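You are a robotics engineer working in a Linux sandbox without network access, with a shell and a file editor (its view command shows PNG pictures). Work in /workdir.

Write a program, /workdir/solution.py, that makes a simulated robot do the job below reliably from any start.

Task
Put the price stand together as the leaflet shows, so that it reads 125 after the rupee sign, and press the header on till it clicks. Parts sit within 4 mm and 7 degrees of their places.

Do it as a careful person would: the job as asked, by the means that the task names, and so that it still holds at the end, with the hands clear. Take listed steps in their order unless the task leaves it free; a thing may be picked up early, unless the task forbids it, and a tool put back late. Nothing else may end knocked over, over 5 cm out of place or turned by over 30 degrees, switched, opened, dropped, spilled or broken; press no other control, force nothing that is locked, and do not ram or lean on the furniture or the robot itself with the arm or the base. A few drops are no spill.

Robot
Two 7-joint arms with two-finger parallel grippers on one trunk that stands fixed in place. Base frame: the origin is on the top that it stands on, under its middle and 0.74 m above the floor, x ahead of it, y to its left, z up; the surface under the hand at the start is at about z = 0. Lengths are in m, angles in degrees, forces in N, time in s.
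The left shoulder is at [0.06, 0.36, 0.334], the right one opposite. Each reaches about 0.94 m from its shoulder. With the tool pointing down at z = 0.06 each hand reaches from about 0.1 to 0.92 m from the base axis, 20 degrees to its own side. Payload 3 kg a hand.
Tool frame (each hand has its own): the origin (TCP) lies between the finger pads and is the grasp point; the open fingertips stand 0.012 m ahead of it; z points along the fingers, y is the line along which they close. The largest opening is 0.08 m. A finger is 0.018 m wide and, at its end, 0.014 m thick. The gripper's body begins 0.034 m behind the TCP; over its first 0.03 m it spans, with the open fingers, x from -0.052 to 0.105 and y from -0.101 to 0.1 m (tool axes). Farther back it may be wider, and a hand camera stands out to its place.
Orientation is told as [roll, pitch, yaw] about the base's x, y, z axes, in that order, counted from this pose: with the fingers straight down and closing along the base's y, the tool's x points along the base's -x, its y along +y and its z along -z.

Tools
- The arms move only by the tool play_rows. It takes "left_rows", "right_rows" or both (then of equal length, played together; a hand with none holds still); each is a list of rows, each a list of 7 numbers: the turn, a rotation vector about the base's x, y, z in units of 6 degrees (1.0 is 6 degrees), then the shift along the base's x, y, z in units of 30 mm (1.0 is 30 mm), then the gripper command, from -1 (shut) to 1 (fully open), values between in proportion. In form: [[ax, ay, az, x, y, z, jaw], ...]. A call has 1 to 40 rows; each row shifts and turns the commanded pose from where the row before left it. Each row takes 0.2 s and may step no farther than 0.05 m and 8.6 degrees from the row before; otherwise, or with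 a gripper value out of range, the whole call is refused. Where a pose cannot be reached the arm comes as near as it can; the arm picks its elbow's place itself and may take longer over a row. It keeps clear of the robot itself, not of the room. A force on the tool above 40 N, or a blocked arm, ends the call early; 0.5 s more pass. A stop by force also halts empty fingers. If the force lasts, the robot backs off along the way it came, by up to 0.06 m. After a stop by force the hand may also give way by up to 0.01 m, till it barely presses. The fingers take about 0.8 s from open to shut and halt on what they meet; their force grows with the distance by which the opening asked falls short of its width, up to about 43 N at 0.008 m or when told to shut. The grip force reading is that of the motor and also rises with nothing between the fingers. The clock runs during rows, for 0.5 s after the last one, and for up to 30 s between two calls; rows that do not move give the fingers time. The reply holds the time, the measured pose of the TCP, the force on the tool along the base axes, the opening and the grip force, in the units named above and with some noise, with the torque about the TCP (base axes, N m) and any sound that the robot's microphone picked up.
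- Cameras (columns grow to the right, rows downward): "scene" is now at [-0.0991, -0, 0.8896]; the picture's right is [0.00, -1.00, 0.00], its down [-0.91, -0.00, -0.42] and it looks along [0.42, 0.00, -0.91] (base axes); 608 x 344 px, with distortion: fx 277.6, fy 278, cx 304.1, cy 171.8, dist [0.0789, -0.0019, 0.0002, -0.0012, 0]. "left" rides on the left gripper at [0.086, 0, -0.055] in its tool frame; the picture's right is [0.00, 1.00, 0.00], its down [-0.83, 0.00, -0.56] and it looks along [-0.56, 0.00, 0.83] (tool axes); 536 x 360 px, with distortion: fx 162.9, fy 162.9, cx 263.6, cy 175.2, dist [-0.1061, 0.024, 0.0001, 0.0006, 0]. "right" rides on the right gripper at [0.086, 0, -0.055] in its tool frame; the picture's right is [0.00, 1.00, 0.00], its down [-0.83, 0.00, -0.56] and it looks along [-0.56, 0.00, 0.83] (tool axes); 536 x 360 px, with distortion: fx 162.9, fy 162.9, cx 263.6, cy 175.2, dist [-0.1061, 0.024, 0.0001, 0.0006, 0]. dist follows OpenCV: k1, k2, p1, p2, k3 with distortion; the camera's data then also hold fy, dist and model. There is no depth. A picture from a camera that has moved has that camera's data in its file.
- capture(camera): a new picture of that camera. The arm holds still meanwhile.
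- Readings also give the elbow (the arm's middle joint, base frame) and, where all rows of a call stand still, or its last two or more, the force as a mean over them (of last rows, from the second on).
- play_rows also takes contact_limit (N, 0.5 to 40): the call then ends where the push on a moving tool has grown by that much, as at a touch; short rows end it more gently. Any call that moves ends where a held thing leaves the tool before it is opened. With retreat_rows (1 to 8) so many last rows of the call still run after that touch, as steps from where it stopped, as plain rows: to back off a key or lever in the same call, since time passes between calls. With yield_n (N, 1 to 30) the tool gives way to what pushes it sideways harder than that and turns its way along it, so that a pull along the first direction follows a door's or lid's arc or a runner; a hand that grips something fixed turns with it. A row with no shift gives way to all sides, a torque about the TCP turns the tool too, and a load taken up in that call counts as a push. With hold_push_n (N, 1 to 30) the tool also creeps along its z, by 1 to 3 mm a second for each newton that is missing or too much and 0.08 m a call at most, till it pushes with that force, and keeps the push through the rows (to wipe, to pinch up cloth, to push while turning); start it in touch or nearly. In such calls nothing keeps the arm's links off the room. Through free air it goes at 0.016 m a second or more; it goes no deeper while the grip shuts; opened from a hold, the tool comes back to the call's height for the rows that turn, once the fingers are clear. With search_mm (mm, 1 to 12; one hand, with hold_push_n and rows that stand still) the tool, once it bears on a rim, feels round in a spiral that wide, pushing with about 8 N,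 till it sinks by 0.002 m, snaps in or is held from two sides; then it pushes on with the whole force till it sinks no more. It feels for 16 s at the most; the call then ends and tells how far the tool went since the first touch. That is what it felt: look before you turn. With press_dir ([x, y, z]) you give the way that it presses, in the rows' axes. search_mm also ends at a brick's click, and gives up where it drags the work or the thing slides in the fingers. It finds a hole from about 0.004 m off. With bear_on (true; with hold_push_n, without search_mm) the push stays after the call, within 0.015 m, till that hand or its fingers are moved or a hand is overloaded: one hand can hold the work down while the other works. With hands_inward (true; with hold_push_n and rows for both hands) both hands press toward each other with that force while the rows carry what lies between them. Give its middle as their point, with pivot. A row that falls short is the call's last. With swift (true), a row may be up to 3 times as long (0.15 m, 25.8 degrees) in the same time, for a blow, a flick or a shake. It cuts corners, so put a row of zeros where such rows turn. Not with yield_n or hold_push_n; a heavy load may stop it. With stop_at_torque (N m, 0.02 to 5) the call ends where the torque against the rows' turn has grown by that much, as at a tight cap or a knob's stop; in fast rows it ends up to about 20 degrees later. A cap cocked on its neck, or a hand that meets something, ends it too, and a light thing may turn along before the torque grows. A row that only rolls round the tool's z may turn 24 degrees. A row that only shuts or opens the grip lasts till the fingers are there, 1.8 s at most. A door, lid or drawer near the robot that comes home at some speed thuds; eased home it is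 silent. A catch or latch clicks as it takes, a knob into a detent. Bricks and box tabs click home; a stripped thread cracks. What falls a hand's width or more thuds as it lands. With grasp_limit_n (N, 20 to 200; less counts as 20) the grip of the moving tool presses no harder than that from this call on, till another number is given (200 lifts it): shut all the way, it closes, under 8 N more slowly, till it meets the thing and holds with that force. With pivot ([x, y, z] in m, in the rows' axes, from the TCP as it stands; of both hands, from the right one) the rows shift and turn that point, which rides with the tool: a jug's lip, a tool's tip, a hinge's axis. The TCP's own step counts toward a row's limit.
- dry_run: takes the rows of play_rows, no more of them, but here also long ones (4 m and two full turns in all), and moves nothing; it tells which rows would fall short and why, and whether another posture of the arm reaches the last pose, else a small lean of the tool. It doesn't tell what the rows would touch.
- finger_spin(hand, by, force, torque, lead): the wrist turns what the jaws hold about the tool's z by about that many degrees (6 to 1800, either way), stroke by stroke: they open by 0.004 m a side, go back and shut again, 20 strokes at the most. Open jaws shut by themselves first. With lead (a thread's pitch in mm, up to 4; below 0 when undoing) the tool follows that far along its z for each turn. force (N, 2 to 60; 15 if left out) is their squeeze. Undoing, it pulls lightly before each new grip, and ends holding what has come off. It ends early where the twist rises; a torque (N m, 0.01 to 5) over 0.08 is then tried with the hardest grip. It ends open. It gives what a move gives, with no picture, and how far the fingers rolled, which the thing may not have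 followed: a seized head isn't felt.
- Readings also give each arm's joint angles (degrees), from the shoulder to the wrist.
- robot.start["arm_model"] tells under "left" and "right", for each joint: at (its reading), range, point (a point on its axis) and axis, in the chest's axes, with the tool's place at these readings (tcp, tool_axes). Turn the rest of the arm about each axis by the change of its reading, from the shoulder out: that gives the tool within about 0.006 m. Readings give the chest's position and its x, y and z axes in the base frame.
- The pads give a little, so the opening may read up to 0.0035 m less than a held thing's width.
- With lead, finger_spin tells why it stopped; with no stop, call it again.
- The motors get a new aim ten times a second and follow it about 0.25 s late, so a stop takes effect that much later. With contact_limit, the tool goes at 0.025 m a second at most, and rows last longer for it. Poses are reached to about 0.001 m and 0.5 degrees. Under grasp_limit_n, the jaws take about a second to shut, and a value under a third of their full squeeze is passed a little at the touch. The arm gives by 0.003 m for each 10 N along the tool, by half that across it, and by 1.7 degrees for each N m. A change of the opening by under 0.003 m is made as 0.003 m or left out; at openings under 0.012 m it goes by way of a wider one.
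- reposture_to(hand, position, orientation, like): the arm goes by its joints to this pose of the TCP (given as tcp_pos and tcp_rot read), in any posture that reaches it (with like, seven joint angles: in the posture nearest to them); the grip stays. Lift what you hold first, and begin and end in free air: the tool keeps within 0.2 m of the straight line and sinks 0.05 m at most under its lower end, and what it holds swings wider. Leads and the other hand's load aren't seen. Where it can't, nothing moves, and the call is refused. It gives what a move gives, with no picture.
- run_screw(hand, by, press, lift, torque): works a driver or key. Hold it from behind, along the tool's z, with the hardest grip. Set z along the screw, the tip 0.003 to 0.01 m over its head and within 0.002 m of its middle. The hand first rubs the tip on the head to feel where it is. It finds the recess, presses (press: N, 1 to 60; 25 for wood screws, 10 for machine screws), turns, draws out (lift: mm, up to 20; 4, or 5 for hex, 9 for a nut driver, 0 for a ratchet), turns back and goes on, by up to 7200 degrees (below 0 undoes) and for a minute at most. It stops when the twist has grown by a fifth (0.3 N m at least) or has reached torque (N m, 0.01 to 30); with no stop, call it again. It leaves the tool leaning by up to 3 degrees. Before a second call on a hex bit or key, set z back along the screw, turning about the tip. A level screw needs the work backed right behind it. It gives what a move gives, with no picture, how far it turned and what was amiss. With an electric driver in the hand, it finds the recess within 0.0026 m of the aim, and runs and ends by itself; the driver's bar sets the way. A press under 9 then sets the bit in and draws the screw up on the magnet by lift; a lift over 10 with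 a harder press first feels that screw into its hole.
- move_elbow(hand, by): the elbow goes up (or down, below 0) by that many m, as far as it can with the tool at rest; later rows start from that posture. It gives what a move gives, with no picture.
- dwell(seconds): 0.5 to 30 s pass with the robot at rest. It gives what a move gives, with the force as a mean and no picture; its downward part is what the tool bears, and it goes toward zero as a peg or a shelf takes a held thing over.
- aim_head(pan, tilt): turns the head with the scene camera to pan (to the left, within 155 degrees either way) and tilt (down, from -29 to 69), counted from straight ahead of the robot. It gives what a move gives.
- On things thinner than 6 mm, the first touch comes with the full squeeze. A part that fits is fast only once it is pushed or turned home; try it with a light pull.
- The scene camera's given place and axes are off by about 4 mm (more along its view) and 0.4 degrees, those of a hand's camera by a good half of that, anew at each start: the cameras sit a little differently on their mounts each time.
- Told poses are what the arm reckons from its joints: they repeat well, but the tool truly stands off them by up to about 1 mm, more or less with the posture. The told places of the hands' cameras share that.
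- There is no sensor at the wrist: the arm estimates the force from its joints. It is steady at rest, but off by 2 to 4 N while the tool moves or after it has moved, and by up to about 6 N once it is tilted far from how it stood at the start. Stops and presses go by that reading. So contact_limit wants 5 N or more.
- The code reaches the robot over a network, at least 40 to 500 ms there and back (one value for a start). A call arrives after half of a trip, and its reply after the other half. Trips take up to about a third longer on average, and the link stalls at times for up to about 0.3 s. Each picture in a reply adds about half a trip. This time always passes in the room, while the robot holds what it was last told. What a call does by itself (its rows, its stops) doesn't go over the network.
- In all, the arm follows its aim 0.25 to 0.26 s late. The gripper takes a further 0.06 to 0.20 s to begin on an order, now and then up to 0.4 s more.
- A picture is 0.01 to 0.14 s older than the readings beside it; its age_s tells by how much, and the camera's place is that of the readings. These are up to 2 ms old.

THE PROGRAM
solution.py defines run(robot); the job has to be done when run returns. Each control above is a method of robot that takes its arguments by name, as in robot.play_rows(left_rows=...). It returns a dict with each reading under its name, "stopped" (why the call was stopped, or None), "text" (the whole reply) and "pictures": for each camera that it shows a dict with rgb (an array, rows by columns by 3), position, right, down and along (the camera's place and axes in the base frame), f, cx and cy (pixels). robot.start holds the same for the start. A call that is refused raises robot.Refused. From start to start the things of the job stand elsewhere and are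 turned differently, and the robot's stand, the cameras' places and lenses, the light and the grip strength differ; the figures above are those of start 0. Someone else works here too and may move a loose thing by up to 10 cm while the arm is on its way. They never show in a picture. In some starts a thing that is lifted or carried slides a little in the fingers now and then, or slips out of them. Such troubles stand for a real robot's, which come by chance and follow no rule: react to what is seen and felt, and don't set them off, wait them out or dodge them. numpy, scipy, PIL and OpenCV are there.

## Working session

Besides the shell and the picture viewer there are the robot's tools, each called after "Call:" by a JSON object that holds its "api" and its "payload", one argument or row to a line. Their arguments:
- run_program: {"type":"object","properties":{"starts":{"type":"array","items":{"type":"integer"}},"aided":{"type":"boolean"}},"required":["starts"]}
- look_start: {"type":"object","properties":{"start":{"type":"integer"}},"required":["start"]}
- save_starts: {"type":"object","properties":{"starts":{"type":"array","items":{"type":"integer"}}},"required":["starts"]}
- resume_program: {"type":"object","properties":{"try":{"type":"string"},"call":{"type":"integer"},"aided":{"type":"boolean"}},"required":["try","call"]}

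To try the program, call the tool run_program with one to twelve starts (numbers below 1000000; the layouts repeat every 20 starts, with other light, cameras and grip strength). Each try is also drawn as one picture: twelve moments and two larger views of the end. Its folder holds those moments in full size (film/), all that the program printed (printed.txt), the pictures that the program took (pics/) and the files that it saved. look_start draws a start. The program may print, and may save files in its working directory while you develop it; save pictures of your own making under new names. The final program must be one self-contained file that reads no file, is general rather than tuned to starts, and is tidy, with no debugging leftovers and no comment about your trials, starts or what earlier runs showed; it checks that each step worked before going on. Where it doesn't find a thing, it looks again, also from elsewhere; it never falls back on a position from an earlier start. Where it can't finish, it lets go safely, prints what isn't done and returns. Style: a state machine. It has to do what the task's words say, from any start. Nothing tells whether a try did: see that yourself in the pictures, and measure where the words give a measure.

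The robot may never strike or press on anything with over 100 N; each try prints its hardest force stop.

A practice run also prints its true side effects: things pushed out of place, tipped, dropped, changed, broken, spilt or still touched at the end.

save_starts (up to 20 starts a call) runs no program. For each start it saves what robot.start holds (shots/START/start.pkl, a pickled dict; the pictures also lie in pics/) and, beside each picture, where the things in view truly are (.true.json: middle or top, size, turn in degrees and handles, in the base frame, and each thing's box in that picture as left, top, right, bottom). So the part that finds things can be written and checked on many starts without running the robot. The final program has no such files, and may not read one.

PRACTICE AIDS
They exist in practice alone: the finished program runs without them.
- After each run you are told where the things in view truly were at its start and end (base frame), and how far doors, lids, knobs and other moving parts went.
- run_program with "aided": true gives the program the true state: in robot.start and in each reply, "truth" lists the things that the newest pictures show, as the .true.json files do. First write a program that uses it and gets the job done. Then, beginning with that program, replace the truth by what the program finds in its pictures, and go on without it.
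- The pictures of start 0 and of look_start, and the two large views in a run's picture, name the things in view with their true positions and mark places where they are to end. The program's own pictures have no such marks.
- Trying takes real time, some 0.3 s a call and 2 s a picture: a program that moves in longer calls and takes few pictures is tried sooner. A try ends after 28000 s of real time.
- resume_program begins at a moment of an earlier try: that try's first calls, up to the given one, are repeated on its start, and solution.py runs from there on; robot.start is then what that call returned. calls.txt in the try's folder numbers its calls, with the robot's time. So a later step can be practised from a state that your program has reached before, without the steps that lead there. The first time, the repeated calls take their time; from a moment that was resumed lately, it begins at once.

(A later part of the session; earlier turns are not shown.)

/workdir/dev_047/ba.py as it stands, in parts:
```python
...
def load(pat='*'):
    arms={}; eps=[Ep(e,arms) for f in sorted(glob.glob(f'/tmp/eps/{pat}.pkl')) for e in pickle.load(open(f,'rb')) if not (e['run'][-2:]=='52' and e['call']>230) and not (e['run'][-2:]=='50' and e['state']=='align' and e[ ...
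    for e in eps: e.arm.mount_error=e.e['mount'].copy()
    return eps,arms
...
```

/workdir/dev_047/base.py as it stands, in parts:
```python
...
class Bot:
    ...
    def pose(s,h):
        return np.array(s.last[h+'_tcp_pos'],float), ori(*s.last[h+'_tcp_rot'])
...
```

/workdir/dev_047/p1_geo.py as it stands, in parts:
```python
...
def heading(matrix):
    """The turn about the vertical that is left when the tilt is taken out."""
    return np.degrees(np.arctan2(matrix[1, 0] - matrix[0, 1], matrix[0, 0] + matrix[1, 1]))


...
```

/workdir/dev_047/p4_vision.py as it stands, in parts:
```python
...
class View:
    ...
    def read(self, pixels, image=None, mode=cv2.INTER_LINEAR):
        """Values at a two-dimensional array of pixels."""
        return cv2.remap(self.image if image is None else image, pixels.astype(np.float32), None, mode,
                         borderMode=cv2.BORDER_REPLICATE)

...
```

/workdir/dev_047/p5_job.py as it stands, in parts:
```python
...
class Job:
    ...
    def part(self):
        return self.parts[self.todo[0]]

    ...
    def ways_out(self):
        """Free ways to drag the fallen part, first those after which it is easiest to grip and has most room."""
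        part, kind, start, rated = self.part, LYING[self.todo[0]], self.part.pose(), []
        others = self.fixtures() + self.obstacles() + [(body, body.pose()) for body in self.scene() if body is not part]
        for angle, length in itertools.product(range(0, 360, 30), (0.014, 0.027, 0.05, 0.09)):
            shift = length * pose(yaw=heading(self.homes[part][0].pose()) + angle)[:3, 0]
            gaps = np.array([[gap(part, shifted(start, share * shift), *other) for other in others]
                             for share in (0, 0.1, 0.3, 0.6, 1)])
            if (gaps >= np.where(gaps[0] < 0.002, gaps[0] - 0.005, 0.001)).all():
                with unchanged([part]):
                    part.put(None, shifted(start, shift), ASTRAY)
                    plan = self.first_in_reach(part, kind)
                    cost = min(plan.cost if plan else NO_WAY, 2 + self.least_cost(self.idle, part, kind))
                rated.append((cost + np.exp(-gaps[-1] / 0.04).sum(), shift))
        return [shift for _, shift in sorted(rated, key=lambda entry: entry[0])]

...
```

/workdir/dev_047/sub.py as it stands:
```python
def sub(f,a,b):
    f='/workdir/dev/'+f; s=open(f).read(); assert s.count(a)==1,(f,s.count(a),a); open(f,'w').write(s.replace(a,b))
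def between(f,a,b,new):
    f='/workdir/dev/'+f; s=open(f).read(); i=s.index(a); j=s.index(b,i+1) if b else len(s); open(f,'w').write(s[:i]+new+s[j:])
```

```bash
cd /workdir; sed -n 812,836p dev/p5_job.py; cat dev/bd.sh; cat dev/drop.py dev/drop2.py; ls runs | tail -12
```

```text
        self.let_go(self.kind)
        return self.check if norm((inv(self.kind.place()) @ place)[:2, 3]) < 0.004 else self.search

    def search(self):
        """Look all round for a part that has fallen or is not where it should be."""
        attempt, part = self.count("finding the part", 8), self.part
        if part.known():
            self.last_seen = part.pose()
        part.put(None, None, ASTRAY)
        self.dead_ends.clear()
        self.arm.set_opening(0.08)
        self.rise()
        scatter, aside = SEARCHES[(attempt - 1) % len(SEARCHES)]
        circles = (self.circle(self.last_seen[:3, 3] + np.multiply(share, aside)) for share in (1, 0.5, 0))
        tools = next((tools for tools in circles if len(tools) >= 3), None)
        if tools is None:
            return self.swap_arms
        self.views = []
        self.look(self.gate(tools[0]), *tools)
        self.rise()
        for root in self.roots:
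            if root.known() and norm(difference(root.pose(), self.last_seen)[:2]) < 0.2:
                self.track(root)
        leaflet = find_leaflet(self.views, self.scene(), self.back_line())
        if leaflet is not None:
#!/bin/bash
# debug build that drops the named parts once; ONLY="stem frame header" shortens the job
cd /workdir; dev/build.sh debug >/dev/null; echo "_DROP='$*'.split()" >> solution.py
[ -n "$ONLY" ] && echo "ORDER[:]='$ONLY'.split(); Job.finish=lambda j: j.rise()" >> solution.py
cat dev/drop2.py >> solution.py; python -m py_compile solution.py; rm -rf __pycache__

# dev: let parts go and photograph where they land
def _collect(robot):
    j=Job(robot); rng=np.random.default_rng(int(abs(robot.start['pictures']['left']['rgb'].sum())))
    st=j.begin
    while st!=j.arrange: st=st()
    out=[]; j.arranged_for=j.foot.pose()
    tiles=list(rng.permutation(list(POCKETS))[:2]); big=list(rng.permutation(['frame','header']))
    for name in tiles+['stem']+big:
        try:
            j.todo=[name]; j.stuck_arms.clear()
            want='left' if name in POCKETS else 'right'
            if j.arm.side!=want: j.swap_arms()
            j.survey()
            plan=j.first_in_reach(j.part,j.kind,np.zeros(3))
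            if not plan or not j.take_hold(j.part,j.kind,plan): continue
            j.arm.go(shifted(j.arm.pose,(0,0,0.025)),step=0.005)
            j.arm.go(shifted(j.arm.pose,(rng.uniform(0,.008),rng.uniform(-.003,.003),rng.uniform(.06,.18))))
            at=j.arm.pose[:3,3].copy(); j.arm.grip(0.08); home=j.part.pose(); j.part.put(None,None,ON_TABLE); j.rise()
            shots=[]
            for turn in (70,20,-30,-80,-130):
                yaw=j.arm.bearing(at)+j.arm.sign*turn
                tool=pose((*at[:2],0),yaw)@hand_pose((-0.03,0,0.22),0)
                while j.base_room(tool)<0.14: tool=shifted(tool,(0.01,0,0))
                tool=j.clear_of(tool)
                if j.arm.strain(tool)>1: continue
                j.arm.go(tool); r=robot.capture(camera=j.arm.side); shots.append((r['pictures'][j.arm.side],j.arm.width))
            j.rise()
            out.append(dict(name=name,at=at,home=home,shots=shots,truth=dict(robot.truth),side=j.arm.side,mount=(j.arm.told_mount,j.arm.mount_error,j.arm.mount_doubt),
                scene={b.name:b.pose() for b in j.scene()}))
            t=robot.truth.get(_NAMES[name]); print(name,t and (t['centre'],t['tilt']),len(shots),end='; ')
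        except (Bumped,Trouble,Slipped) as e:
            print(name,'X',repr(e)[:40]); j.arm.grip(0.08); j.arm.move(shifted(j.arm.pose,(0,0,0.05))); j.rise()
    pickle.dump(out,open('drops.pkl','wb')); 
    for c in robot.calls: c[2].pop('pictures',None) if isinstance(c[2],dict) else 0
_run=_collect

# dev: let parts go on the first lift, to practise the recovery
_carry=Job.carry
def _dropping(j):
    if not hasattr(j,'_todrop'):
        j._rng=np.random.default_rng(int(abs(j.robot.start['pictures']['left']['rgb'].sum())))
        j._todrop=[n if n!='tile' else str(j._rng.choice(list(POCKETS))) for n in _DROP]
    if j.todo[0] in j._todrop:
        j._todrop.remove(j.todo[0]); r=j._rng
        j.arm.go(shifted(j.arm.pose,(r.uniform(0,.008),r.uniform(-.003,.003),r.uniform(.05,.16))))
        j.arm.laden=False; j.arm.grip(0.08); j.robot.log('DROP',j.todo[0]); raise Slipped()
    return _carry(j)
_dropping.__name__='carry'; Job.carry=_dropping
044_start358
045_start358
046_start358
047_start358
048_start402
048_start411
048_start413
048_start415
048_start418
048_start419
048_start435
048_start438
```

```bash
cd /workdir; cat > /tmp/e.py <<'EOF'
exec(open('/workdir/dev/sub.py').read())
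sub('p5_job.py','''            shift = length * pose(yaw=heading(self.homes[part][0].pose()) + angle)[:3, 0]
            gaps =''','''            shift = length * pose(yaw=heading(self.homes[part][0].pose()) + angle)[:3, 0]
            if shift[0] < 0 and (start @ part.middle)[0, 3] + shift[0] < self.arm.shoulder[0] + 0.045:
                continue        # between the mast and an arm's base there is no room for the wrist
            gaps =''')
EOF
python /tmp/e.py; dev/bd.sh tile; cat dev/lg.sh; dev/lg.sh 048_start402 'Bumped|blocked|reposture' | head -20
```

```text
#!/bin/bash
# lg.sh RUN [grep pattern]
for d in /workdir/runs/*$1*; do echo "== $d"; sed '/Traceback/,$d' $d/log.txt | grep -E "${2:-.}" | sed 's/np.float64//; s/  */ /g' | cut -c1-${W:-210}; done
== /workdir/runs/048_start402
510 709.7 !! reposture_to {'hand': 'left', 'position': [0.18302725159724076, 0.6981893434829269, 0.38], 'orientation': [0, 0, 70], 'like': [-70, -36.0, 0, 140, 0, 65, 0]} STOP the left wrist leant on something,
560 776.3 !! reposture_to {'hand': 'right', 'position': [0.18302725159724076, -0.6983893434829269, 0.38], 'orientation': [0, 0, -70], 'like': [-70, -36.0, 0, 140, 0, 65, 0]} hardest press of base, trunk or arm 
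561 778.8 !! reposture_to {'hand': 'right', 'position': [-0.2596428504111388, -0.6909963081557795, 0.33], 'orientation': [0, 0, -134], 'like': [-134, -12.999999999999993, 0, 140, 0, 65, 0]} hardest press of bas
562 781.0 !! reposture_to {'hand': 'left', 'position': [0.30080210326743934, 0.015856141398623458, 0.36], 'orientation': [0, 0, -55], 'like': [55, -22.200000000000003, 0, 140, 0, 65, 0]} STOP the left wrist lea
654 894.7 !! reposture_to {'hand': 'left', 'position': [0.18302725159724076, 0.6981893434829269, 0.38], 'orientation': [0, 0, 70], 'like': [-70, -36.0, 0, 140, 0, 65, 0]} hardest press of base, trunk or arm so 
655 897.9 !! reposture_to {'hand': 'left', 'position': [-0.2596428504111388, 0.6907963081557795, 0.33], 'orientation': [0, 0, 134], 'like': [-134, -12.999999999999993, 0, 140, 0, 65, 0]} hardest press of base, 
656 900.4 !! reposture_to {'hand': 'right', 'position': [0.2120425742266518, -0.686370803333194, 0.38], 'orientation': [0, 0, -65], 'like': [-65, -36.0, 0, 140, 0, 65, 0]} hardest press of base, trunk or arm so
657 902.9 !! reposture_to {'hand': 'right', 'position': [0.4199, -0.3601, 0.38], 'orientation': [0, 0, 0], 'like': [0, -36.0, 0, 140, 0, 65, 0]} hardest press of base, trunk or arm so far: 39 N
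658 905.3 !! reposture_to {'hand': 'right', 'position': [0.30080210326743934, -0.016056141398623436, 0.36], 'orientation': [0, 0, 55], 'like': [55, -22.200000000000003, 0, 140, 0, 65, 0]} hardest press of base,
713 974.6 !! reposture_to {'hand': 'right', 'position': [0.18302725159724076, -0.6983893434829269, 0.38], 'orientation': [0, 0, -70], 'like': [-70, -36.0, 0, 140, 0, 65, 0]} hardest press of base, trunk or arm 
714 977.7 !! reposture_to {'hand': 'right', 'position': [-0.2596428504111388, -0.6909963081557795, 0.33], 'orientation': [0, 0, -134], 'like': [-134, -12.999999999999993, 0, 140, 0, 65, 0]} hardest press of bas
```

```bash
cd /workdir; sed '/Traceback/,$d' runs/048_start402/log.txt | awk '$1>=495 && $1<=566' | sed 's/np.float64//; s/  */ /g' | cut -c1-420 | head -70; sed -n 505,512p runs/048_start402/calls.txt | cut -c1-400
```

```text
496 683.7 track True 3 1 s0.93 T[ 0.6 0.5 -0.3]/0.2/t0
497 686.3 grip 0.025 0.0248 F [ 0.7 0.5 -0.2]
502 691.5 home_in True [-0.15 0.21 1.4 0.18 -0.22 0.26] F [ 0.7 -0.3 -0.5]
503 692.6 grip 0 0.0046 F [ 1.1 -1.1 -0.7]
503 692.6 hold True [-0.1 0. 1.2 -0.2 -0.1 0.3] w4.6
504 693.6 grip 0.063 0.063 F [-0.1 0.4 -0.6]
507 700.3 !! move_elbow {'hand': 'left', 'by': 0.3} left hand out of reach, approached as far as the arm can: row 1
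507 700.3 elbow l [0.01 0.6 0.54] [-0.05 0.44 0.63]
510 709.7 !! reposture_to {'hand': 'left', 'position': [0.18302725159724076, 0.6981893434829269, 0.38], 'orientation': [0, 0, 70], 'like': [-70, -36.0, 0, 140, 0, 65, 0]} STOP the left wrist leant on something, up to 223 N | hardest press of base, trunk or arm so far: 39 N | stopped (left hand): the arm was blocked; the commanded pose is now the measured one
510 709.7 BACK_OFF ['1'] r h=241.2 F=[ 1.1 -1.1 -0.7] w=4.6 
511 710.9 !! play_rows {} hardest press of base, trunk or arm so far: 39 N
511 710.9 SURVEY ['1'] r h=271.0 F=[ 0.2 -0.4 -0.7] w=4.2 
512 716.7 !! play_rows {} hardest press of base, trunk or arm so far: 39 N
514 718.8 !! play_rows {} hardest press of base, trunk or arm so far: 39 N
516 720.9 !! play_rows {} hardest press of base, trunk or arm so far: 39 N
518 723.4 !! play_rows {} hardest press of base, trunk or arm so far: 39 N
519 723.4 track True 4 foot s0.97 T[ 0.2 0.1 -0.2]/0.4/t0 ; 1 s0.84 [-0.1 0.1 0.2 -0.2 -0.1 -0.1] T[ 0.5 -0.2 0.1]/-0.3/t1 ; frame s0.93 [ 0.1 -0.1 -0. -0.8 -0.1 -0.5] T[0.6 0.6 0. ]/0.3/t1
519 723.4 CARRY ['1'] r h=148.1 F=[ 0.9 -0.5 -0.7] w=4.2 
521 727.1 !! play_rows {} hardest press of base, trunk or arm so far: 39 N
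522 727.1 track True 1 foot s0.92 T[ 0.5 -0.1 -0.4]/0.1/t0 ; 1 s0.85 [-0.1 -0.1 0.3 -0.1 0.1 -0.1] T[0.4 0.5 0.5]/-0.6/t1 ; frame s0.87 [ 0. 0. -0. -0.2 -0.1 -0.5] T[ 1. 0.8 -0.2]/0.2/t1
522 727.1 ALIGN ['1'] r h=127.0 F=[ 1.1 1.9 -0.5] w=4.2 
523 728.4 !! play_rows {} hardest press of base, trunk or arm so far: 39 N
524 728.4 SLIDE 1 [-0.3 -0.1 33.8 0.1 -0.1 -0.1] T[ 0.3 -0. -33.2]/-0.4/t1
524 728.4 trial foot 0.70 [267.9 23. -0. ]
524 728.4 trial foot 0.70 [267.9 23. -0. ]
524 728.4 trial foot 0.70 [267.9 23.1 0. ]
524 728.4 trial foot 0.45 [325. 10.9 -0.4]
524 728.4 trial foot 0.15 [-48.4 -4.3 1.1]
524 728.4 track True 1 foot s0.93 T[ 0.8 0.1 -0.6]/0.4/t0 ; 1 s0.45 [ 0.1 -0.4 0.5 -0.3 0. -0.2] T[ 0.1 -0.7 -32.7]/-0.6/t1 ; frame s0.92 [ 0. -0.1 -0.1 -0.7 -0. -0.6] T[ 1.1 0.8 -0.6]/0.3/t1
525 730.3 !! play_rows {} hardest press of base, trunk or arm so far: 39 N
526 730.3 SLIDE 1 [ -0.8 -0. -33.5 0. -0.3 -0.2] T[0.1 0.2 0.6]/0.0/t2
526 730.3 track True 1 foot s0.93 T[ 0.5 0.2 -0.7]/0.4/t0 ; 1 s0.89 [-0. 0.2 -0.2 -0. 0. -0. ] T[0.1 0.4 0.4]/-0.0/t2 ; frame s0.86 [ 0. 0. -0.1 -0.3 0. -0.6] T[ 1. 1.1 -0.6]/0.3/t1
527 731.6 !! play_rows {} hardest press of base, trunk or arm so far: 39 N
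528 733.2 !! play_rows {'contact_limit': 6} hardest press of base, trunk or arm so far: 39 N
529 733.2 track True 2 foot s0.84 T[ 0.6 -0.1 -0.7]/0.4/t0 ; 1 s0.93 [-0.1 0.1 -0.1 -0.1 -0. -0. ] T[0.1 0.7 0. ]/-0.4/t1 ; frame s0.95 [ 0.1 -0. -0.1 -0.4 -0.2 -0.5] T[ 1. 0.8 -0.6]/0.3/t1
530 735.1 !! play_rows {} hardest press of base, trunk or arm so far: 39 N
530 735.1 ALIGN ['1'] r h=70.3 F=[ 0.5 -0.9 -0.5] w=4.2 
531 736.0 !! play_rows {} hardest press of base, trunk or arm so far: 39 N
532 736.0 SLIDE 1 [-0.1 -0. 30.9 -0. -0.1 -0. ] T[ 0.7 -0.3 -30.6]/0.4/t2
532 736.0 trial foot 0.71 [267.6 23.4 -0.3]
532 736.0 trial foot 0.71 [267.6 23.4 -0.3]
532 736.0 trial foot 0.71 [267.6 23.3 -0.1]
532 736.0 trial foot 0.59 [325.4 11. -0.5]
532 736.0 trial foot 0.34 [-51.4 -4.2 0.5]
532 736.0 track True 1 foot s0.70 T[ 0.6 0.4 -0.7]/0.4/t0 ; 1 s0.46 [ 0. -0.5 0.4 -0.3 0.1 -0.1] T[ 0.5 -1. -30.2]/0.3/t2 ; frame s0.90 [ 0. -0.1 -0.1 -0.7 -0.1 -0.5] T[ 0.9 0.9 -0.6]/0.3/t1
533 737.9 !! play_rows {} hardest press of base, trunk or arm so far: 39 N
534 737.9 SLIDE 1 [ -0.9 -0.1 -30.6 0.1 -0.3 -0.1] T[0.4 0.2 1.1]/0.3/t2
534 737.9 track True 1 foot s0.93 T[ 0.4 0.1 -0.7]/0.5/t0 ; 1 s0.87 [-0. 0.2 -0.1 -0.1 0. -0. ] T[0.4 0.3 1. ]/0.3/t2 ; frame s0.84 [-0. 0. -0.1 -0.4 0.2 -0.6] T[ 0.8 1. -0.7]/0.4/t1
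535 739.3 !! play_rows {} hardest press of base, trunk or arm so far: 39 N
536 741.1 !! play_rows {'contact_limit': 6} hardest press of base, trunk or arm so far: 39 N
537 741.1 track True 2 foot s0.84 T[ 0.4 0.1 -0.6]/0.4/t0 ; 1 s0.92 [-0. 0.1 -0. -0.1 -0. -0. ] T[-0.3 0.2 0.5]/0.3/t2 ; frame s0.91 [ 0.1 -0.1 -0.1 -0.7 -0.2 -0.5] T[ 0.8 0.8 -0.6]/0.4/t1
538 742.8 !! play_rows {} hardest press of base, trunk or arm so far: 39 N
538 742.8 ALIGN ['1'] r h=70.2 F=[ 1. 0.2 -0.4] w=4.2 
539 744.3 !! play_rows {} hardest press of base, trunk or arm so far: 39 N
540 744.3 track True 3 foot s0.89 T[ 0.5 0.1 -0.5]/0.4/t0 ; 1 s0.91 [-0. 0.1 -0. -0.1 0. -0. ] T[0.2 0.7 0. ]/0.4/t2 ; frame s0.92 [ 0.1 -0.1 -0.1 -0.6 -0.1 -0.5] T[ 0.8 0.8 -0.4]/0.3/t1
541 746.0 !! play_rows {} hardest press of base, trunk or arm so far: 39 N
542 746.0 track True 4 foot s0.92 T[ 0.5 0.2 -0.5]/0.4/t0 ; 1 s0.91 [-0.1 0.1 0. -0.1 -0. -0. ] T[0.3 0.2 0.3]/0.4/t2 ; frame s0.93 [ 0.1 -0.1 -0.1 -0.6 -0.1 -0.5] T[ 0.8 0.8 -0.5]/0.3/t1
543 747.7 !! play_rows {} hardest press of base, trunk or arm so far: 39 N
544 749.2 !! play_rows {'contact_limit': 6} hardest press of base, trunk or arm so far: 39 N
545 749.2 track True 5 foot s0.93 T[ 0.7 0.3 -0.5]/0.4/t0 ; 1 s0.92 [-0.1 0. 0. -0.2 -0.1 -0.1] T[ 0.4 -0. 0.3]/0.3/t2 ; frame s0.94 [ 0.1 -0.1 -0.1 -0.6 -0.1 -0.5] T[ 1. 0.9 -0.5]/0.3/t1
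545 749.2 INSERT ['1'] r h=57.2 F=[ 1.5 0.3 -1.6] w=4.2 D [-1. 0.3 0.8] mount [-1.6 -4.07 -2.09 -0.35 0.4 0.05]
546 751.3 !! play_rows {'contact_limit': 6} hardest press of base, trunk or arm so far: 39 N
547 752.1 !! play_rows {'contact_limit': 6} hardest press of base, trunk or arm so far: 39 N
548 752.9 !! play_rows {'contact_limit': 6} hardest press of base, trunk or arm so far: 39 N
549 753.7 !! play_rows {'contact_limit': 6} hardest press of base, trunk or arm so far: 39 N
549 753.7 home_in True [ 0.06 0.09 1.22 -0.13 0.41 0. ] F [ 0.9 0.6 -1.9]
550 760.1 !! play_rows {'contact_limit': 6} STOP hardest press of base, trunk or arm so far: 39 N | stopped in row 29 (right hand): touch
550 760.1 pushed 6 h=0.82 over mouth -49.18 F [ 1.7 0.4 -0.9]
550 760.1 PRESS ['1'] r h=0.8 F=[ 1.7 0.4 -0.9] w=4.2 
550 760.1 RELEASE ['1'] r h=0.8 F=[ 1.7 0.4 -0.9] w=4.2 
505 695.4 s play_rows
506 698.6 s play_rows
507 700.3 s move_elbow
508 701.5 s play_rows
509 706.2 s play_rows
510 709.7 s reposture_to
511 710.9 s play_rows
512 716.7 s play_rows
```

```bash
cd /workdir; cat > /tmp/j.py <<'EOF'
import pickle,sys,numpy as np
rec=pickle.load(open(f'/workdir/runs/{sys.argv[1]}/rec.pkl','rb'))
print(type(rec), len(rec))
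calls=rec['calls'] if isinstance(rec,dict) else rec[1] if isinstance(rec,tuple) else rec
a,b=int(sys.argv[2]),int(sys.argv[3]); side=sys.argv[4]
for i,c in enumerate(calls):
    if a<=i+1<=b:
        r=c[2]
        if isinstance(r,dict) and side+'_joint angles' in r:
            print(i+1,c[0],[k for k in c[1] if 'rows' in k or k=='hand'],r[side+'_joint angles'],'tcp',r[side+'_tcp_pos'],r[side+'_tcp_rot'],'el',r[side+'_elbow'])
            if r['stopped']: print('   ',r['text'][:600])
EOF
python /tmp/j.py 048_start402 470 512 left | cut -c1-700; python /tmp/j.py 048_start402 558 570 left | cut -c1-700; grep -l "leant" runs/*/log.txt runs/*/printed.txt; cat dev/debug.py | head -50
```

```text
<class 'dict'> 2
471 play_rows ['left_rows'] [33.5, 77.0, 61.3, 70.6, -66.6, 68.3, -85.8] tcp [0.3097, -0.3382, 0.0488] [0.1, -0.2, 178.0] el [0.2839, 0.125, 0.3659]
473 play_rows ['left_rows'] [33.5, 77.0, 61.3, 70.6, -66.6, 68.3, -85.8] tcp [0.3096, -0.3382, 0.0487] [0.1, -0.2, 178.0] el [0.2839, 0.125, 0.3659]
474 play_rows ['left_rows'] [34.8, 79.3, 59.3, 69.0, -67.1, 66.2, -85.6] tcp [0.309, -0.3382, 0.0195] [0.1, -0.2, 178.5] el [0.2808, 0.1199, 0.3509]
475 play_rows ['left_rows'] [35.1, 79.8, 58.8, 68.5, -67.2, 65.8, -86.2] tcp [0.3093, -0.3379, 0.0127] [0.0, -0.2, 178.0] el [0.28, 0.1189, 0.3479]
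    t: 647.9
left_tcp_pos: [0.3093, -0.3379, 0.0127]
left_tcp_rot: [0.0, -0.2, 178.0]
left_contact_force: [-0.7, -0.7, 2.4]
left_moment: [-0.01, -0.06, 0.0]
left_width: 0.056
left_grasp_force: 0.1
left_joint angles: [35.1, 79.8, 58.8, 68.5, -67.2, 65.8, -86.2]
left_elbow: [0.28, 0.1189, 0.3479]
right_tcp_pos: [-0.2595, -0.6906, 0.3292]
right_tcp_rot: [-0.1, 0.1, -133.8]
right_contact_force: [0.7, 1.1, -0.4]
right_moment: [-0.21, 0.06, -0.15]
right_width: 0.07
right_grasp_force: 0.1
right_joint angles: [-129.1, -14.8, -4.6, 135.2, -1.5, 59.6, 1.0]
right_elbow: [0.0549, -0.3551, 0.6609]
left joints 
476 play_rows ['left_rows'] [35.1, 79.8, 58.8, 68.5, -67.1, 65.8, -86.2] tcp [0.3094, -0.3378, 0.0127] [0.0, -0.2, 178.1] el [0.28, 0.1189, 0.3479]
477 play_rows ['left_rows'] [34.3, 77.4, 59.7, 70.1, -65.9, 67.1, -86.0] tcp [0.3089, -0.3379, 0.0372] [0.0, -0.2, 178.1] el [0.282, 0.1221, 0.3631]
478 play_rows ['left_rows'] [33.5, 59.6, 71.1, 63.7, -54.5, 88.5, -90.4] tcp [0.3086, -0.338, 0.301] [0.0, -0.2, 178.0] el [0.255, 0.1369, 0.471]
479 play_rows ['left_rows'] [-39.3, 60.1, 128.1, 138.9, -43.0, 88.6, -72.5] tcp [0.1883, 0.0022, 0.3797] [0.0, -0.1, 178.0] el [0.2929, 0.4671, 0.5361]
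480 play_rows ['left_rows'] [-70.4, 92.6, 85.5, 159.1, -46.5, 1.2, -48.7] tcp [0.4012, 0.0406, 0.3693] [116.0, -90.0, 154.4] el [0.2432, 0.6301, 0.3131]
481 reposture_to ['hand'] [-70.4, 92.5, 85.6, 159.1, -46.5, 1.3, -48.6] tcp [0.4011, 0.0405, 0.3694] [10.1, -90.0, -99.8] el [0.2428, 0.6301, 0.3141]
482 reposture_to ['hand'] [-70.4, 92.5, 85.6, 159.0, -46.5, 1.3, -48.6] tcp [0.4011, 0.0405, 0.3694] [9.7, -90.0, -99.4] el [0.2428, 0.6301, 0.3141]
483 play_rows ['right_rows'] [-70.4, 92.5, 85.6, 159.0, -46.5, 1.3, -48.6] tcp [0.4011, 0.0405, 0.3693] [11.4, -90.0, -101.1] el [0.2428, 0.6301, 0.3141]
485 play_rows ['right_rows'] [-70.4, 92.5, 85.6, 159.0, -46.5, 1.3, -48.6] tcp [0.4011, 0.0404, 0.3694] [9.0, -90.0, -98.7] el [0.2428, 0.6301, 0.3141]
487 play_rows ['right_rows'] [-70.4, 92.5, 85.6, 159.0, -46.5, 1.3, -48.6] tcp [0.4011, 0.0404, 0.3694] [9.2, -90.0, -98.9] el [0.2428, 0.6301, 0.3141]
489 play_rows ['right_rows'] [-70.4, 92.5, 85.6, 159.0, -46.5, 1.3, -48.6] tcp [0.4011, 0.0405, 0.3693] [11.6, -90.0, -101.3] el [0.2428, 0.6301, 0.3141]
491 play_rows ['right_rows'] [-70.4, 92.5, 85.6, 159.0, -46.5, 1.3, -48.6] tcp [0.4011, 0.0404, 0.3693] [12.2, -90.0, -101.9] el [0.2428, 0.6301, 0.3141]
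493 play_rows ['right_rows'] [-70.4, 92.5, 85.6, 159.0, -46.5, 1.3, -48.6] tcp [0.4011, 0.0405, 0.3693] [11.7, -90.0, -101.4] el [0.2428, 0.6301, 0.3141]
495 play_rows ['right_rows'] [-70.4, 92.5, 85.6, 159.0, -46.5, 1.3, -48.6] tcp [0.4011, 0.0405, 0.3694] [9.9, -90.0, -99.6] el [0.2428, 0.6301, 0.3141]
497 play_rows ['right_rows'] [-70.4, 92.5, 85.6, 159.0, -46.5, 1.3, -48.6] tcp [0.4011, 0.0405, 0.3693] [9.8, -90.0, -99.5] el [0.2428, 0.6301, 0.3141]
498 play_rows ['right_rows'] [-70.4, 92.5, 85.6, 159.0, -46.5, 1.3, -48.6] tcp [0.4011, 0.0405, 0.3694] [10.2, -90.0, -99.9] el [0.2428, 0.6301, 0.3141]
499 play_rows ['right_rows'] [-70.4, 92.5, 85.6, 159.0, -46.5, 1.3, -48.6] tcp [0.4011, 0.0405, 0.3694] [10.3, -90.0, -100.0] el [0.2428, 0.6301, 0.3141]
500 play_rows ['right_rows'] [-70.4, 92.5, 85.6, 159.0, -46.5, 1.3, -48.6] tcp [0.4011, 0.0405, 0.3694] [10.5, -90.0, -100.2] el [0.2428, 0.6301, 0.3141]
501 play_rows ['right_rows'] [-70.4, 92.5, 85.6, 159.0, -46.5, 1.3, -48.6] tcp [0.4011, 0.0405, 0.3694] [9.5, -90.0, -99.2] el [0.2428, 0.6301, 0.3141]
502 play_rows ['right_rows'] [-70.4, 92.5, 85.6, 159.0, -46.5, 1.3, -48.6] tcp [0.4011, 0.0405, 0.3694] [10.3, -90.0, -100.0] el [0.2428, 0.6301, 0.3141]
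503 play_rows ['right_rows'] [-70.4, 92.5, 85.5, 159.1, -46.5, 1.3, -48.6] tcp [0.4012, 0.0407, 0.3694] [25.2, -90.0, -114.9] el [0.2428, 0.6301, 0.3141]
504 play_rows ['left_rows'] [-70.4, 92.5, 85.5, 159.1, -46.5, 1.3, -48.6] tcp [0.4011, 0.0407, 0.3694] [25.8, -90.0, -115.4] el [0.2428, 0.6301, 0.3141]
505 play_rows ['left_rows'] [-92.8, 98.7, 88.5, 165.3, -27.3, 19.3, -65.1] tcp [0.4003, 0.1305, 0.3701] [154.8, -90.0, 115.1] el [0.1271, 0.676, 0.284]
506 play_rows ['left_rows'] [-116.9, 58.7, 131.5, 143.6, -39.8, 85.0, -53.1] tcp [0.4199, 0.3611, 0.3697] [0.2, -0.3, -89.7] el [0.006, 0.604, 0.5449]
507 move_elbow ['hand'] [-156.3, 38.0, 159.4, 146.4, -13.0, 70.0, -78.1] tcp [0.4206, 0.3608, 0.3695] [0.2, -0.3, -89.8] el [-0.0509, 0.4399, 0.6309]
508 play_rows ['left_rows'] [-144.0, 37.6, 149.4, 142.0, -18.7, 72.3, -73.1] tcp [0.4399, 0.361, 0.3794] [0.1, -0.4, -89.7] el [-0.0261, 0.4741, 0.6279]
509 play_rows ['left_rows'] [-147.2, 61.5, 129.3, 135.8, -42.4, 92.9, 40.1] tcp [0.3504, 0.604, 0.4011] [-0.2, 0.5, 40.0] el [-0.1183, 0.551, 0.531]
510 reposture_to ['hand'] [-97.8, 25.2, 102.9, 124.2, -51.2, 106.2, 20.9] tcp [0.4627, 0.5066, 0.333] [40.3, 28.1, 10.3] el [0.124, 0.488, 0.628]
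    t: 709.7
left_tcp_pos: [0.4627, 0.5066, 0.333]
left_tcp_rot: [40.3, 28.1, 10.3]
left_contact_force: [-1.8, -3.1, 0.1]
left_moment: [0.3, 0.06, -0.31]
left_width: 0.063
left_grasp_force: 0.0
left_joint angles: [-97.8, 25.2, 102.9, 124.2, -51.2, 106.2, 20.9]
left_elbow: [0.124, 0.488, 0.628]
right_tcp_pos: [0.4021, 0.0312, 0.414]
right_tcp_rot: [-0.2, -0.6, -179.5]
right_contact_force: [1.6, 0.4, -1.0]
right_moment: [-0.23, 0.26, -0.13]
right_width: 0.0042
right_grasp_force: 31.5
right_joint angles: [32.7, -7.6, 15.1, 114.7, 2.7, 72.9, -133.7]
right_elbow: [0.0801, -0.322, 0.6579]
the left wrist
511 play_rows ['right_rows'] [-97.7, 25.2, 102.9, 124.2, -51.2, 106.2, 20.9] tcp [0.4627, 0.5066, 0.333] [40.3, 28.2, 10.3] el [0.124, 0.488, 0.628]
512 play_rows ['right_rows'] [-97.7, 25.2, 102.9, 124.2, -51.2, 106.2, 20.9] tcp [0.4627, 0.5066, 0.333] [40.3, 28.2, 10.3] el [0.124, 0.488, 0.628]
<class 'dict'> 2
558 play_rows ['right_rows'] [-97.7, 25.2, 102.8, 124.2, -51.2, 106.3, 20.9] tcp [0.4628, 0.5065, 0.333] [40.3, 28.2, 10.3] el [0.1241, 0.4871, 0.6279]
559 play_rows ['right_rows'] [-97.8, 25.2, 102.9, 124.2, -51.2, 106.2, 20.9] tcp [0.4627, 0.5066, 0.333] [40.3, 28.1, 10.3] el [0.1239, 0.4881, 0.628]
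560 reposture_to ['hand'] [-97.7, 25.2, 102.9, 124.2, -51.2, 106.2, 20.9] tcp [0.4628, 0.5065, 0.333] [40.3, 28.1, 10.3] el [0.1239, 0.4881, 0.628]
561 reposture_to ['hand'] [-97.7, 25.2, 102.9, 124.2, -51.2, 106.2, 20.9] tcp [0.4628, 0.5065, 0.333] [40.3, 28.1, 10.3] el [0.1239, 0.4881, 0.628]
562 reposture_to ['hand'] [-97.2, 25.3, 102.2, 125.8, -50.9, 105.7, 20.6] tcp [0.4563, 0.502, 0.321] [39.9, 29.8, 9.3] el [0.1249, 0.4881, 0.6272]
    t: 781.0
left_tcp_pos: [0.4563, 0.502, 0.321]
left_tcp_rot: [39.9, 29.8, 9.3]
left_contact_force: [-0.6, -3.4, 0.7]
left_moment: [0.2, 0.11, -0.35]
left_width: 0.063
left_grasp_force: 0.1
left_joint angles: [-97.2, 25.3, 102.2, 125.8, -50.9, 105.7, 20.6]
left_elbow: [0.1249, 0.4881, 0.6272]
right_tcp_pos: [-0.2599, -0.6906, 0.33]
right_tcp_rot: [-0.2, 0.0, -134.1]
right_contact_force: [1.5, -0.6, -1.0]
right_moment: [-0.12, 0.14, -0.11]
right_width: 0.0696
right_grasp_force: 0.1
right_joint angles: [-129.7, -14.8, -4.1, 135.2, -1.5, 59.5, 1.2]
right_elbow: [0.056, -0.3549, 0.661]
the left wris
563 play_rows ['left_rows'] [-100.0, 26.2, 106.8, 123.5, -50.7, 109.6, 18.9] tcp [0.4562, 0.5022, 0.3511] [39.9, 29.8, 9.3] el [0.1171, 0.4899, 0.6281]
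564 play_rows ['left_rows'] [-81.3, 26.6, 139.7, 141.3, -19.5, 61.6, 71.5] tcp [0.2996, 0.0099, 0.3191] [0.5, 0.1, 0.2] el [0.1259, 0.4359, 0.6451]
566 play_rows ['left_rows'] [-63.0, 4.9, 124.5, 123.7, -4.6, 58.9, 18.5] tcp [0.3201, -0.0997, 0.3204] [-0.2, -0.3, -45.4] el [0.1122, 0.312, 0.653]
568 play_rows ['left_rows'] [-67.9, 31.0, 128.4, 139.6, -26.6, 63.5, -12.2] tcp [0.3007, 0.0001, 0.3191] [-0.2, -0.1, -89.6] el [0.1639, 0.446, 0.6311]
570 play_rows ['left_rows'] [-41.5, 24.4, 108.8, 127.4, -26.4, 63.7, -68.6] tcp [0.299, -0.0806, 0.3198] [-0.1, 0.4, -150.1] el [0.1911, 0.3722, 0.633]
runs/033_start143/log.txt
runs/048_start402/log.txt


# ======================= DEV ONLY =======================
import pickle, time, traceback, re as _re
np.set_printoptions(precision=2, suppress=True, linewidth=200)
_NAMES={'foot':'price stand foot','stem':'square stem','frame':'price frame','header':'offer header','rupee':'rupee sign tile','1':'figure one tile','2':'figure two tile','5':'figure five tile','3':'figure three tile','7':'figure seven tile','parts holder':'parts holder','tile holder':'tile holder'}
U=np.array([1e3,1e3,1e3,57.3,57.3,57.3])
class _Rec:
    def __init__(s,robot):
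        s._r=robot; s.start=robot.start; s.Refused=robot.Refused; s.calls=[]; s.truth={}; s.t=0; s.f=open('log.txt','w')
    def log(s,*a): print('%3d %6.1f'%(len(s.calls),s.t),*a,file=s.f,flush=True)
    def __getattr__(s,name):
        def call(**kw):
            try: r=getattr(s._r,name)(**kw)
            except s.Refused as e:
                s.calls.append((name,kw,'REFUSED '+str(e))); s.log('   REFUSED',name,e); raise
            s.calls.append((name,kw,r)); s.t=r.get('t',s.t)
            if name=='capture' and r.get('truth'):
                t=r['truth']; s.truth={x['name']:x for x in (t['things'] if isinstance(t,dict) else t)}
            extra=[l for l in r['text'].split('\n') if not _re.match(r'(t|left_[\w ]+|right_[\w ]+|chest [\w]+|head pan, tilt|truth):',l) and 'joints allow' not in l and not l.startswith('stops so far')]
            extra=[l.replace('the force on the tool changed by as much as was asked','touch').split('; the commanded pose now lies')[0] for l in extra]
            if name=='dry_run':
                if 'every row' not in r['text']: s.log('   dry',_re.sub(r'; another.*|.*fall short: row [\d, ]*','',r['text'].replace('\n',' '))[:90])
            elif name!='capture' and ((r['stopped'] and 'contact_limit' not in kw) or any('touch' not in l for l in extra)): s.log('   !!',name,{k:v for k,v in kw.items() if 'rows' not in k},'STOP' if r['stopped'] else '',' | '.join(extra)[:260])
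            return r
        return call
def _wrap(cls,name,after=None,before=None):
    f=getattr(cls,name)
    def g(self,*a,**k):
        if before: before(self,*a)
        r=f(self,*a,**k)
        if after: after(self,r,*a)
        return r
    g.__name__=name; setattr(cls,name,g)
def _off(job,b):
    t=job.robot.truth.get(_NAMES.get(b.name))
    if not t: return ''
    P=b.pose(); c=carry(P,[0,0,b.height/2])
    return 'T%s/%.1f/t%s'%(((c-t['centre'])*1e3).round(1),wrap(heading(P)-t['yaw']-90,90),t['tilt'])
def _track(job,r,*roots):
    sc=job.scene(); out=[]
    show=list(roots)+([job.part] if job.todo and job.todo[0] in job.parts else [])+([job.kind.carrier] if job.todo and job.foot in roots else [])
    for b in dict.fromkeys(show):
        if b.known(): out.append('%s s%.2f %s %s'%(b.name[:6],support(job.views,b,sc),'' if b.parent is None else (b.error*U).round(1),_off(job,b)))
    job.robot.log('  track',r,len(job.views),' ; '.join(out))
    if _HOOK: _HOOK(job,roots)
_HOOK=None
_wrap(Job,'track',_track)
_wrap(Job,'home_in',lambda j,r,goal,tip,*a: j.robot.log('  home_in',r,(difference(goal@pose(tip),j.arm.pose@pose(tip))*U).round(2),'F',j.arm.force))
_wrap(Job,'push_down',lambda j,r,st,force: j.robot.log('  pushed',force,'h=%.2f'%(j.height_over_seat()*1e3),'over mouth %.2f'%((j.height_over_seat()-j.kind.depth)*1e3),'F',j.arm.force))
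```

```bash
cd /workdir; grep -h "leant" runs/033_start143/log.txt | cut -c1-420; cat > /tmp/j2.py <<'EOF'
import pickle,sys,glob,numpy as np,os
out=[]
for d in sorted(glob.glob('/workdir/runs/0[234]*')):
    f=d+'/rec.pkl'
    if not os.path.exists(f): continue
    try: rec=pickle.load(open(f,'rb'))
    except Exception as e: print(d,e); continue
    last=rec['start']; n=0
    for i,c in enumerate(rec['calls']):
        r=c[2]
        if c[0]=='reposture_to':
            s=c[1]['hand']; q=np.array(last[s+'_joint angles']); n+=1
            out.append((os.path.basename(d),i+1,s,q,c[1].get('like'),last[s+'_tcp_pos'],isinstance(r,dict) and r['stopped'],(r['t']-last['t']) if isinstance(r,dict) else -1, r if isinstance(r,str) else ''))
        if isinstance(r,dict) and 'left_joint angles' in r: last=r
pickle.dump(out,open('/tmp/rep.pkl','wb'))
print(len(out))
for o in out:
    if abs(o[3][2])>50 or o[6] or o[8]: print(o[0],o[1],o[2][0],o[3],o[4][0],o[5],'STOP' if o[6] else '','%.1fs'%o[7],o[8][:50])
EOF
python /tmp/j2.py 2>&1 | tail -70
```

```text
171  312.9    !! play_rows {} STOP the left wrist leant on something, up to 27 N | stopped in row 10 (left hand): the arm was blocked; the commanded pose is now the measured one
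182  332.9    !! play_rows {} STOP the left wrist leant on something, up to 40 N | hardest press of base, trunk or arm so far: 40 N | stopped in row 13 (left hand): the arm was blocked (hand on something outside); the commanded pose is now the measured one
193  352.9    !! play_rows {} STOP the left wrist leant on something, up to 48 N | hardest press of base, trunk or arm so far: 40 N | stopped in row 13 (left hand): the arm was blocked; the commanded pose is now the measured one
204  372.1    !! play_rows {} STOP the left wrist leant on something, up to 33 N | hardest press of base, trunk or arm so far: 40 N | stopped in row 13 (left hand): the arm was blocked (hand on something outside); the commanded pose is now the measured one
2630
026_start177 245 r [-124.3   50.1  132.3  141.   -27.8   76.5  -64.1] 0.0 [0.4406, -0.3601, 0.3797]  5.2s 
026_start177 699 r [ -59.1   49.4  133.4  140.3  -34.3   80.4 -101.2] 0.0 [0.2395, -0.024, 0.3791]  4.9s 
032_start140 131 r [ -44.7   54.4  130.5  139.7  -38.6   84.  -100.1] 0 [0.1854, -0.0009, 0.3795]  5.4s 
032_start140 385 r [-38.5  60.4 128.2 138.9 -43.4  88.9 -96.7] 0 [0.1841, -0.0013, 0.3803]  4.6s 
032_start171 565 r [ -99.6   71.8  125.9  137.6  -51.    98.2 -103.2] 0 [0.44, -0.3594, 0.3788] STOP 2.6s 
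033_start140 676 r [-142.1   38.   148.1  141.7  -20.    73.  -132.1] 0 [0.4396, -0.3607, 0.3799]  5.7s 
033_start142 492 r [-140.3   38.3  146.7  141.3  -20.6   73.6 -131.4] 0 [0.4407, -0.3599, 0.3805] STOP 2.5s 
033_start145 92 r [ -78.8   35.1  156.2  142.4  -14.2   70.6 -120.4] 0 [0.1688, 0.0045, 0.3789]  5.9s 
033_start145 793 r [ -78.1   35.   155.5  141.9  -14.5   71.1 -120. ] 0 [0.1701, 0.0044, 0.3802]  5.4s 
033_start146 378 r [-142.3   37.9  148.4  141.9  -19.8   72.8 -132.3] 0 [0.4397, -0.3593, 0.3796]  5.4s 
034_start145 150 r [-146.8   62.3  129.1  135.9  -43.3   92.9   40.2] -70 [0.3508, -0.6057, 0.401]  4.6s 
045_start358 306 l [-148.5   61.1  129.7  136.9  -42.5   91.2   40. ] -70 [0.3504, 0.6032, 0.3984]  5.3s 
048_start402 510 l [-147.2   61.5  129.3  135.8  -42.4   92.9   40.1] -70 [0.3504, 0.604, 0.4011] STOP 3.5s 
048_start402 562 l [-97.7  25.2 102.9 124.2 -51.2 106.2  20.9] 55 [0.4628, 0.5065, 0.333] STOP 2.2s 
048_start411 396 l [ 51.6  49.4  51.3 118.1 -40.3  46.6  67.2] -70 [-0.0885, -0.1601, 0.043]  -1.0s REFUSED it found no way there; nothing moved
```

```bash
cd /workdir; cat dev/kin.py; cat dev/elbow.py; python - <<'EOF'
import pickle,numpy as np
s=pickle.load(open('/workdir/shots/0/start.pkl','rb'))
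print(s['arm_model']['left'])
EOF
```

```text
import numpy as np
from scipy.spatial.transform import Rotation as Rot
def rodr(a,t):
    K=np.array([[0,-a[2],a[1]],[a[2],0,-a[0]],[-a[1],a[0],0]])
    return np.eye(3)+np.sin(t)*K+(1-np.cos(t))*K@K
class Arm:
    def __init__(s,start,h):
        m=start['arm_model'][h]
        C=np.array(start['chest axes']).T; c=np.array(start['chest position'])
        s.at=np.array(m['at']); s.rng=np.array(m['range'])
        s.P=np.array(m['point'])@C.T+c; s.A=np.array(m['axis'])@C.T; s.A/=np.linalg.norm(s.A,axis=1)[:,None]
        s.tcp=C@np.array(m['tcp'])+c; s.T=Rot.from_matrix(C@np.array(m['tool_axes']).T).as_matrix()
    def fk(s,q):
        R=np.eye(3);t=np.zeros(3);P=[];A=[]
        for i in range(7):
            p=R@s.P[i]+t; a=R@s.A[i]; P.append(p);A.append(a)
            Q=rodr(a,np.radians(q[i]-s.at[i])); R=Q@R; t=Q@(t-p)+p
        return R@s.tcp+t,R@s.T,np.array(P),np.array(A)
    def ik(s,p,R,q,it=80,margin=2):
        q=np.array(q,float)
        for k in range(it):
            x,X,P,A=s.fk(q)
            e=np.r_[p-x,0.3*Rot.from_matrix(R@X.T).as_rotvec()]
            if np.linalg.norm(e)<2e-4: return q,True
            J=np.vstack([np.cross(A,x-P).T,0.3*A.T])
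            for _ in range(2):
                d=J.T@np.linalg.solve(J@J.T+1e-4*np.eye(6),e)
                bad=((q<=s.rng[:,0]+margin+1e-6)&(d<0))|((q>=s.rng[:,1]-margin-1e-6)&(d>0))
                if not bad.any(): break
                J[:,bad]=0
            d=np.degrees(d); d*=min(1,15/max(1e-9,np.abs(d).max()))
            q=np.clip(q+d,s.rng[:,0]+margin,s.rng[:,1]-margin)
        return q,False
import pickle,sys,glob,numpy as np
for f in sorted(glob.glob(f'/workdir/runs/{sys.argv[1]}*/rec.pkl')):
    c=pickle.load(open(f,'rb'))['calls']; out=[]
    for h,s in(('left',1),('right',-1)):
        sw=[];pre=[];last=None
        for i,(n,k,r) in enumerate(c):
            if isinstance(r,str) or h+'_elbow' not in r: continue
            S=np.array([.06,.36*s,.334]); e=np.array(r[h+'_elbow'])-S; q=r[h+'_joint angles']
            if n=='reposture_to' and k['hand']==h and last: pre.append(abs(last[2]))
            sw.append((r[h+'_elbow'][2],abs(q[2]),i+1)); last=q
        sw=np.array(sw); out.append('%s low %.2f@%d q3max %d@%d before-repo %d'%(h[0],*sw[sw[:,0].argmin()][[0,2]],*sw[sw[:,1].argmax()][1:],max(pre)))
    print(f.split('/')[-2],' | '.join(out))
{'at': [12.89, -7.03, 4.75, 136.56, 0.76, 50.45, 17.17], 'range': [[-164.0, 164.0], [-99.0, 99.0], [-164.0, 164.0], [6.0, 174.0], [-164.0, 164.0], [-33.0, 179.0], [-209.0, 119.0]], 'point': [[0.06, 0.36, 0.0], [0.06, 0.36, 0.0], [0.0223, 0.3686, 0.3137], [0.1003, 0.3438, 0.3237], [0.4332, 0.2401, 0.1428], [0.4332, 0.2401, 0.1428], [0.5173, 0.2142, 0.0358]], 'axis': [[0.0, 0.0, -1.0], [0.223, 0.9748, 0.0], [0.1193, -0.0273, -0.9925], [0.3024, 0.9531, 0.0101], [-0.7369, 0.227, 0.6367], [0.2943, 0.9557, -0.0001], [-0.0001, 0.0001, 1.0]], 'slides': [False, False, False, False, False, False, False], 'tcp': [0.5173, 0.2142,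 -0.0642], 'tool_axes': [[-1.0, -0.0009, -0.0001], [-0.0009, 1.0, -0.0001], [0.0001, -0.0001, -1.0]]}
```

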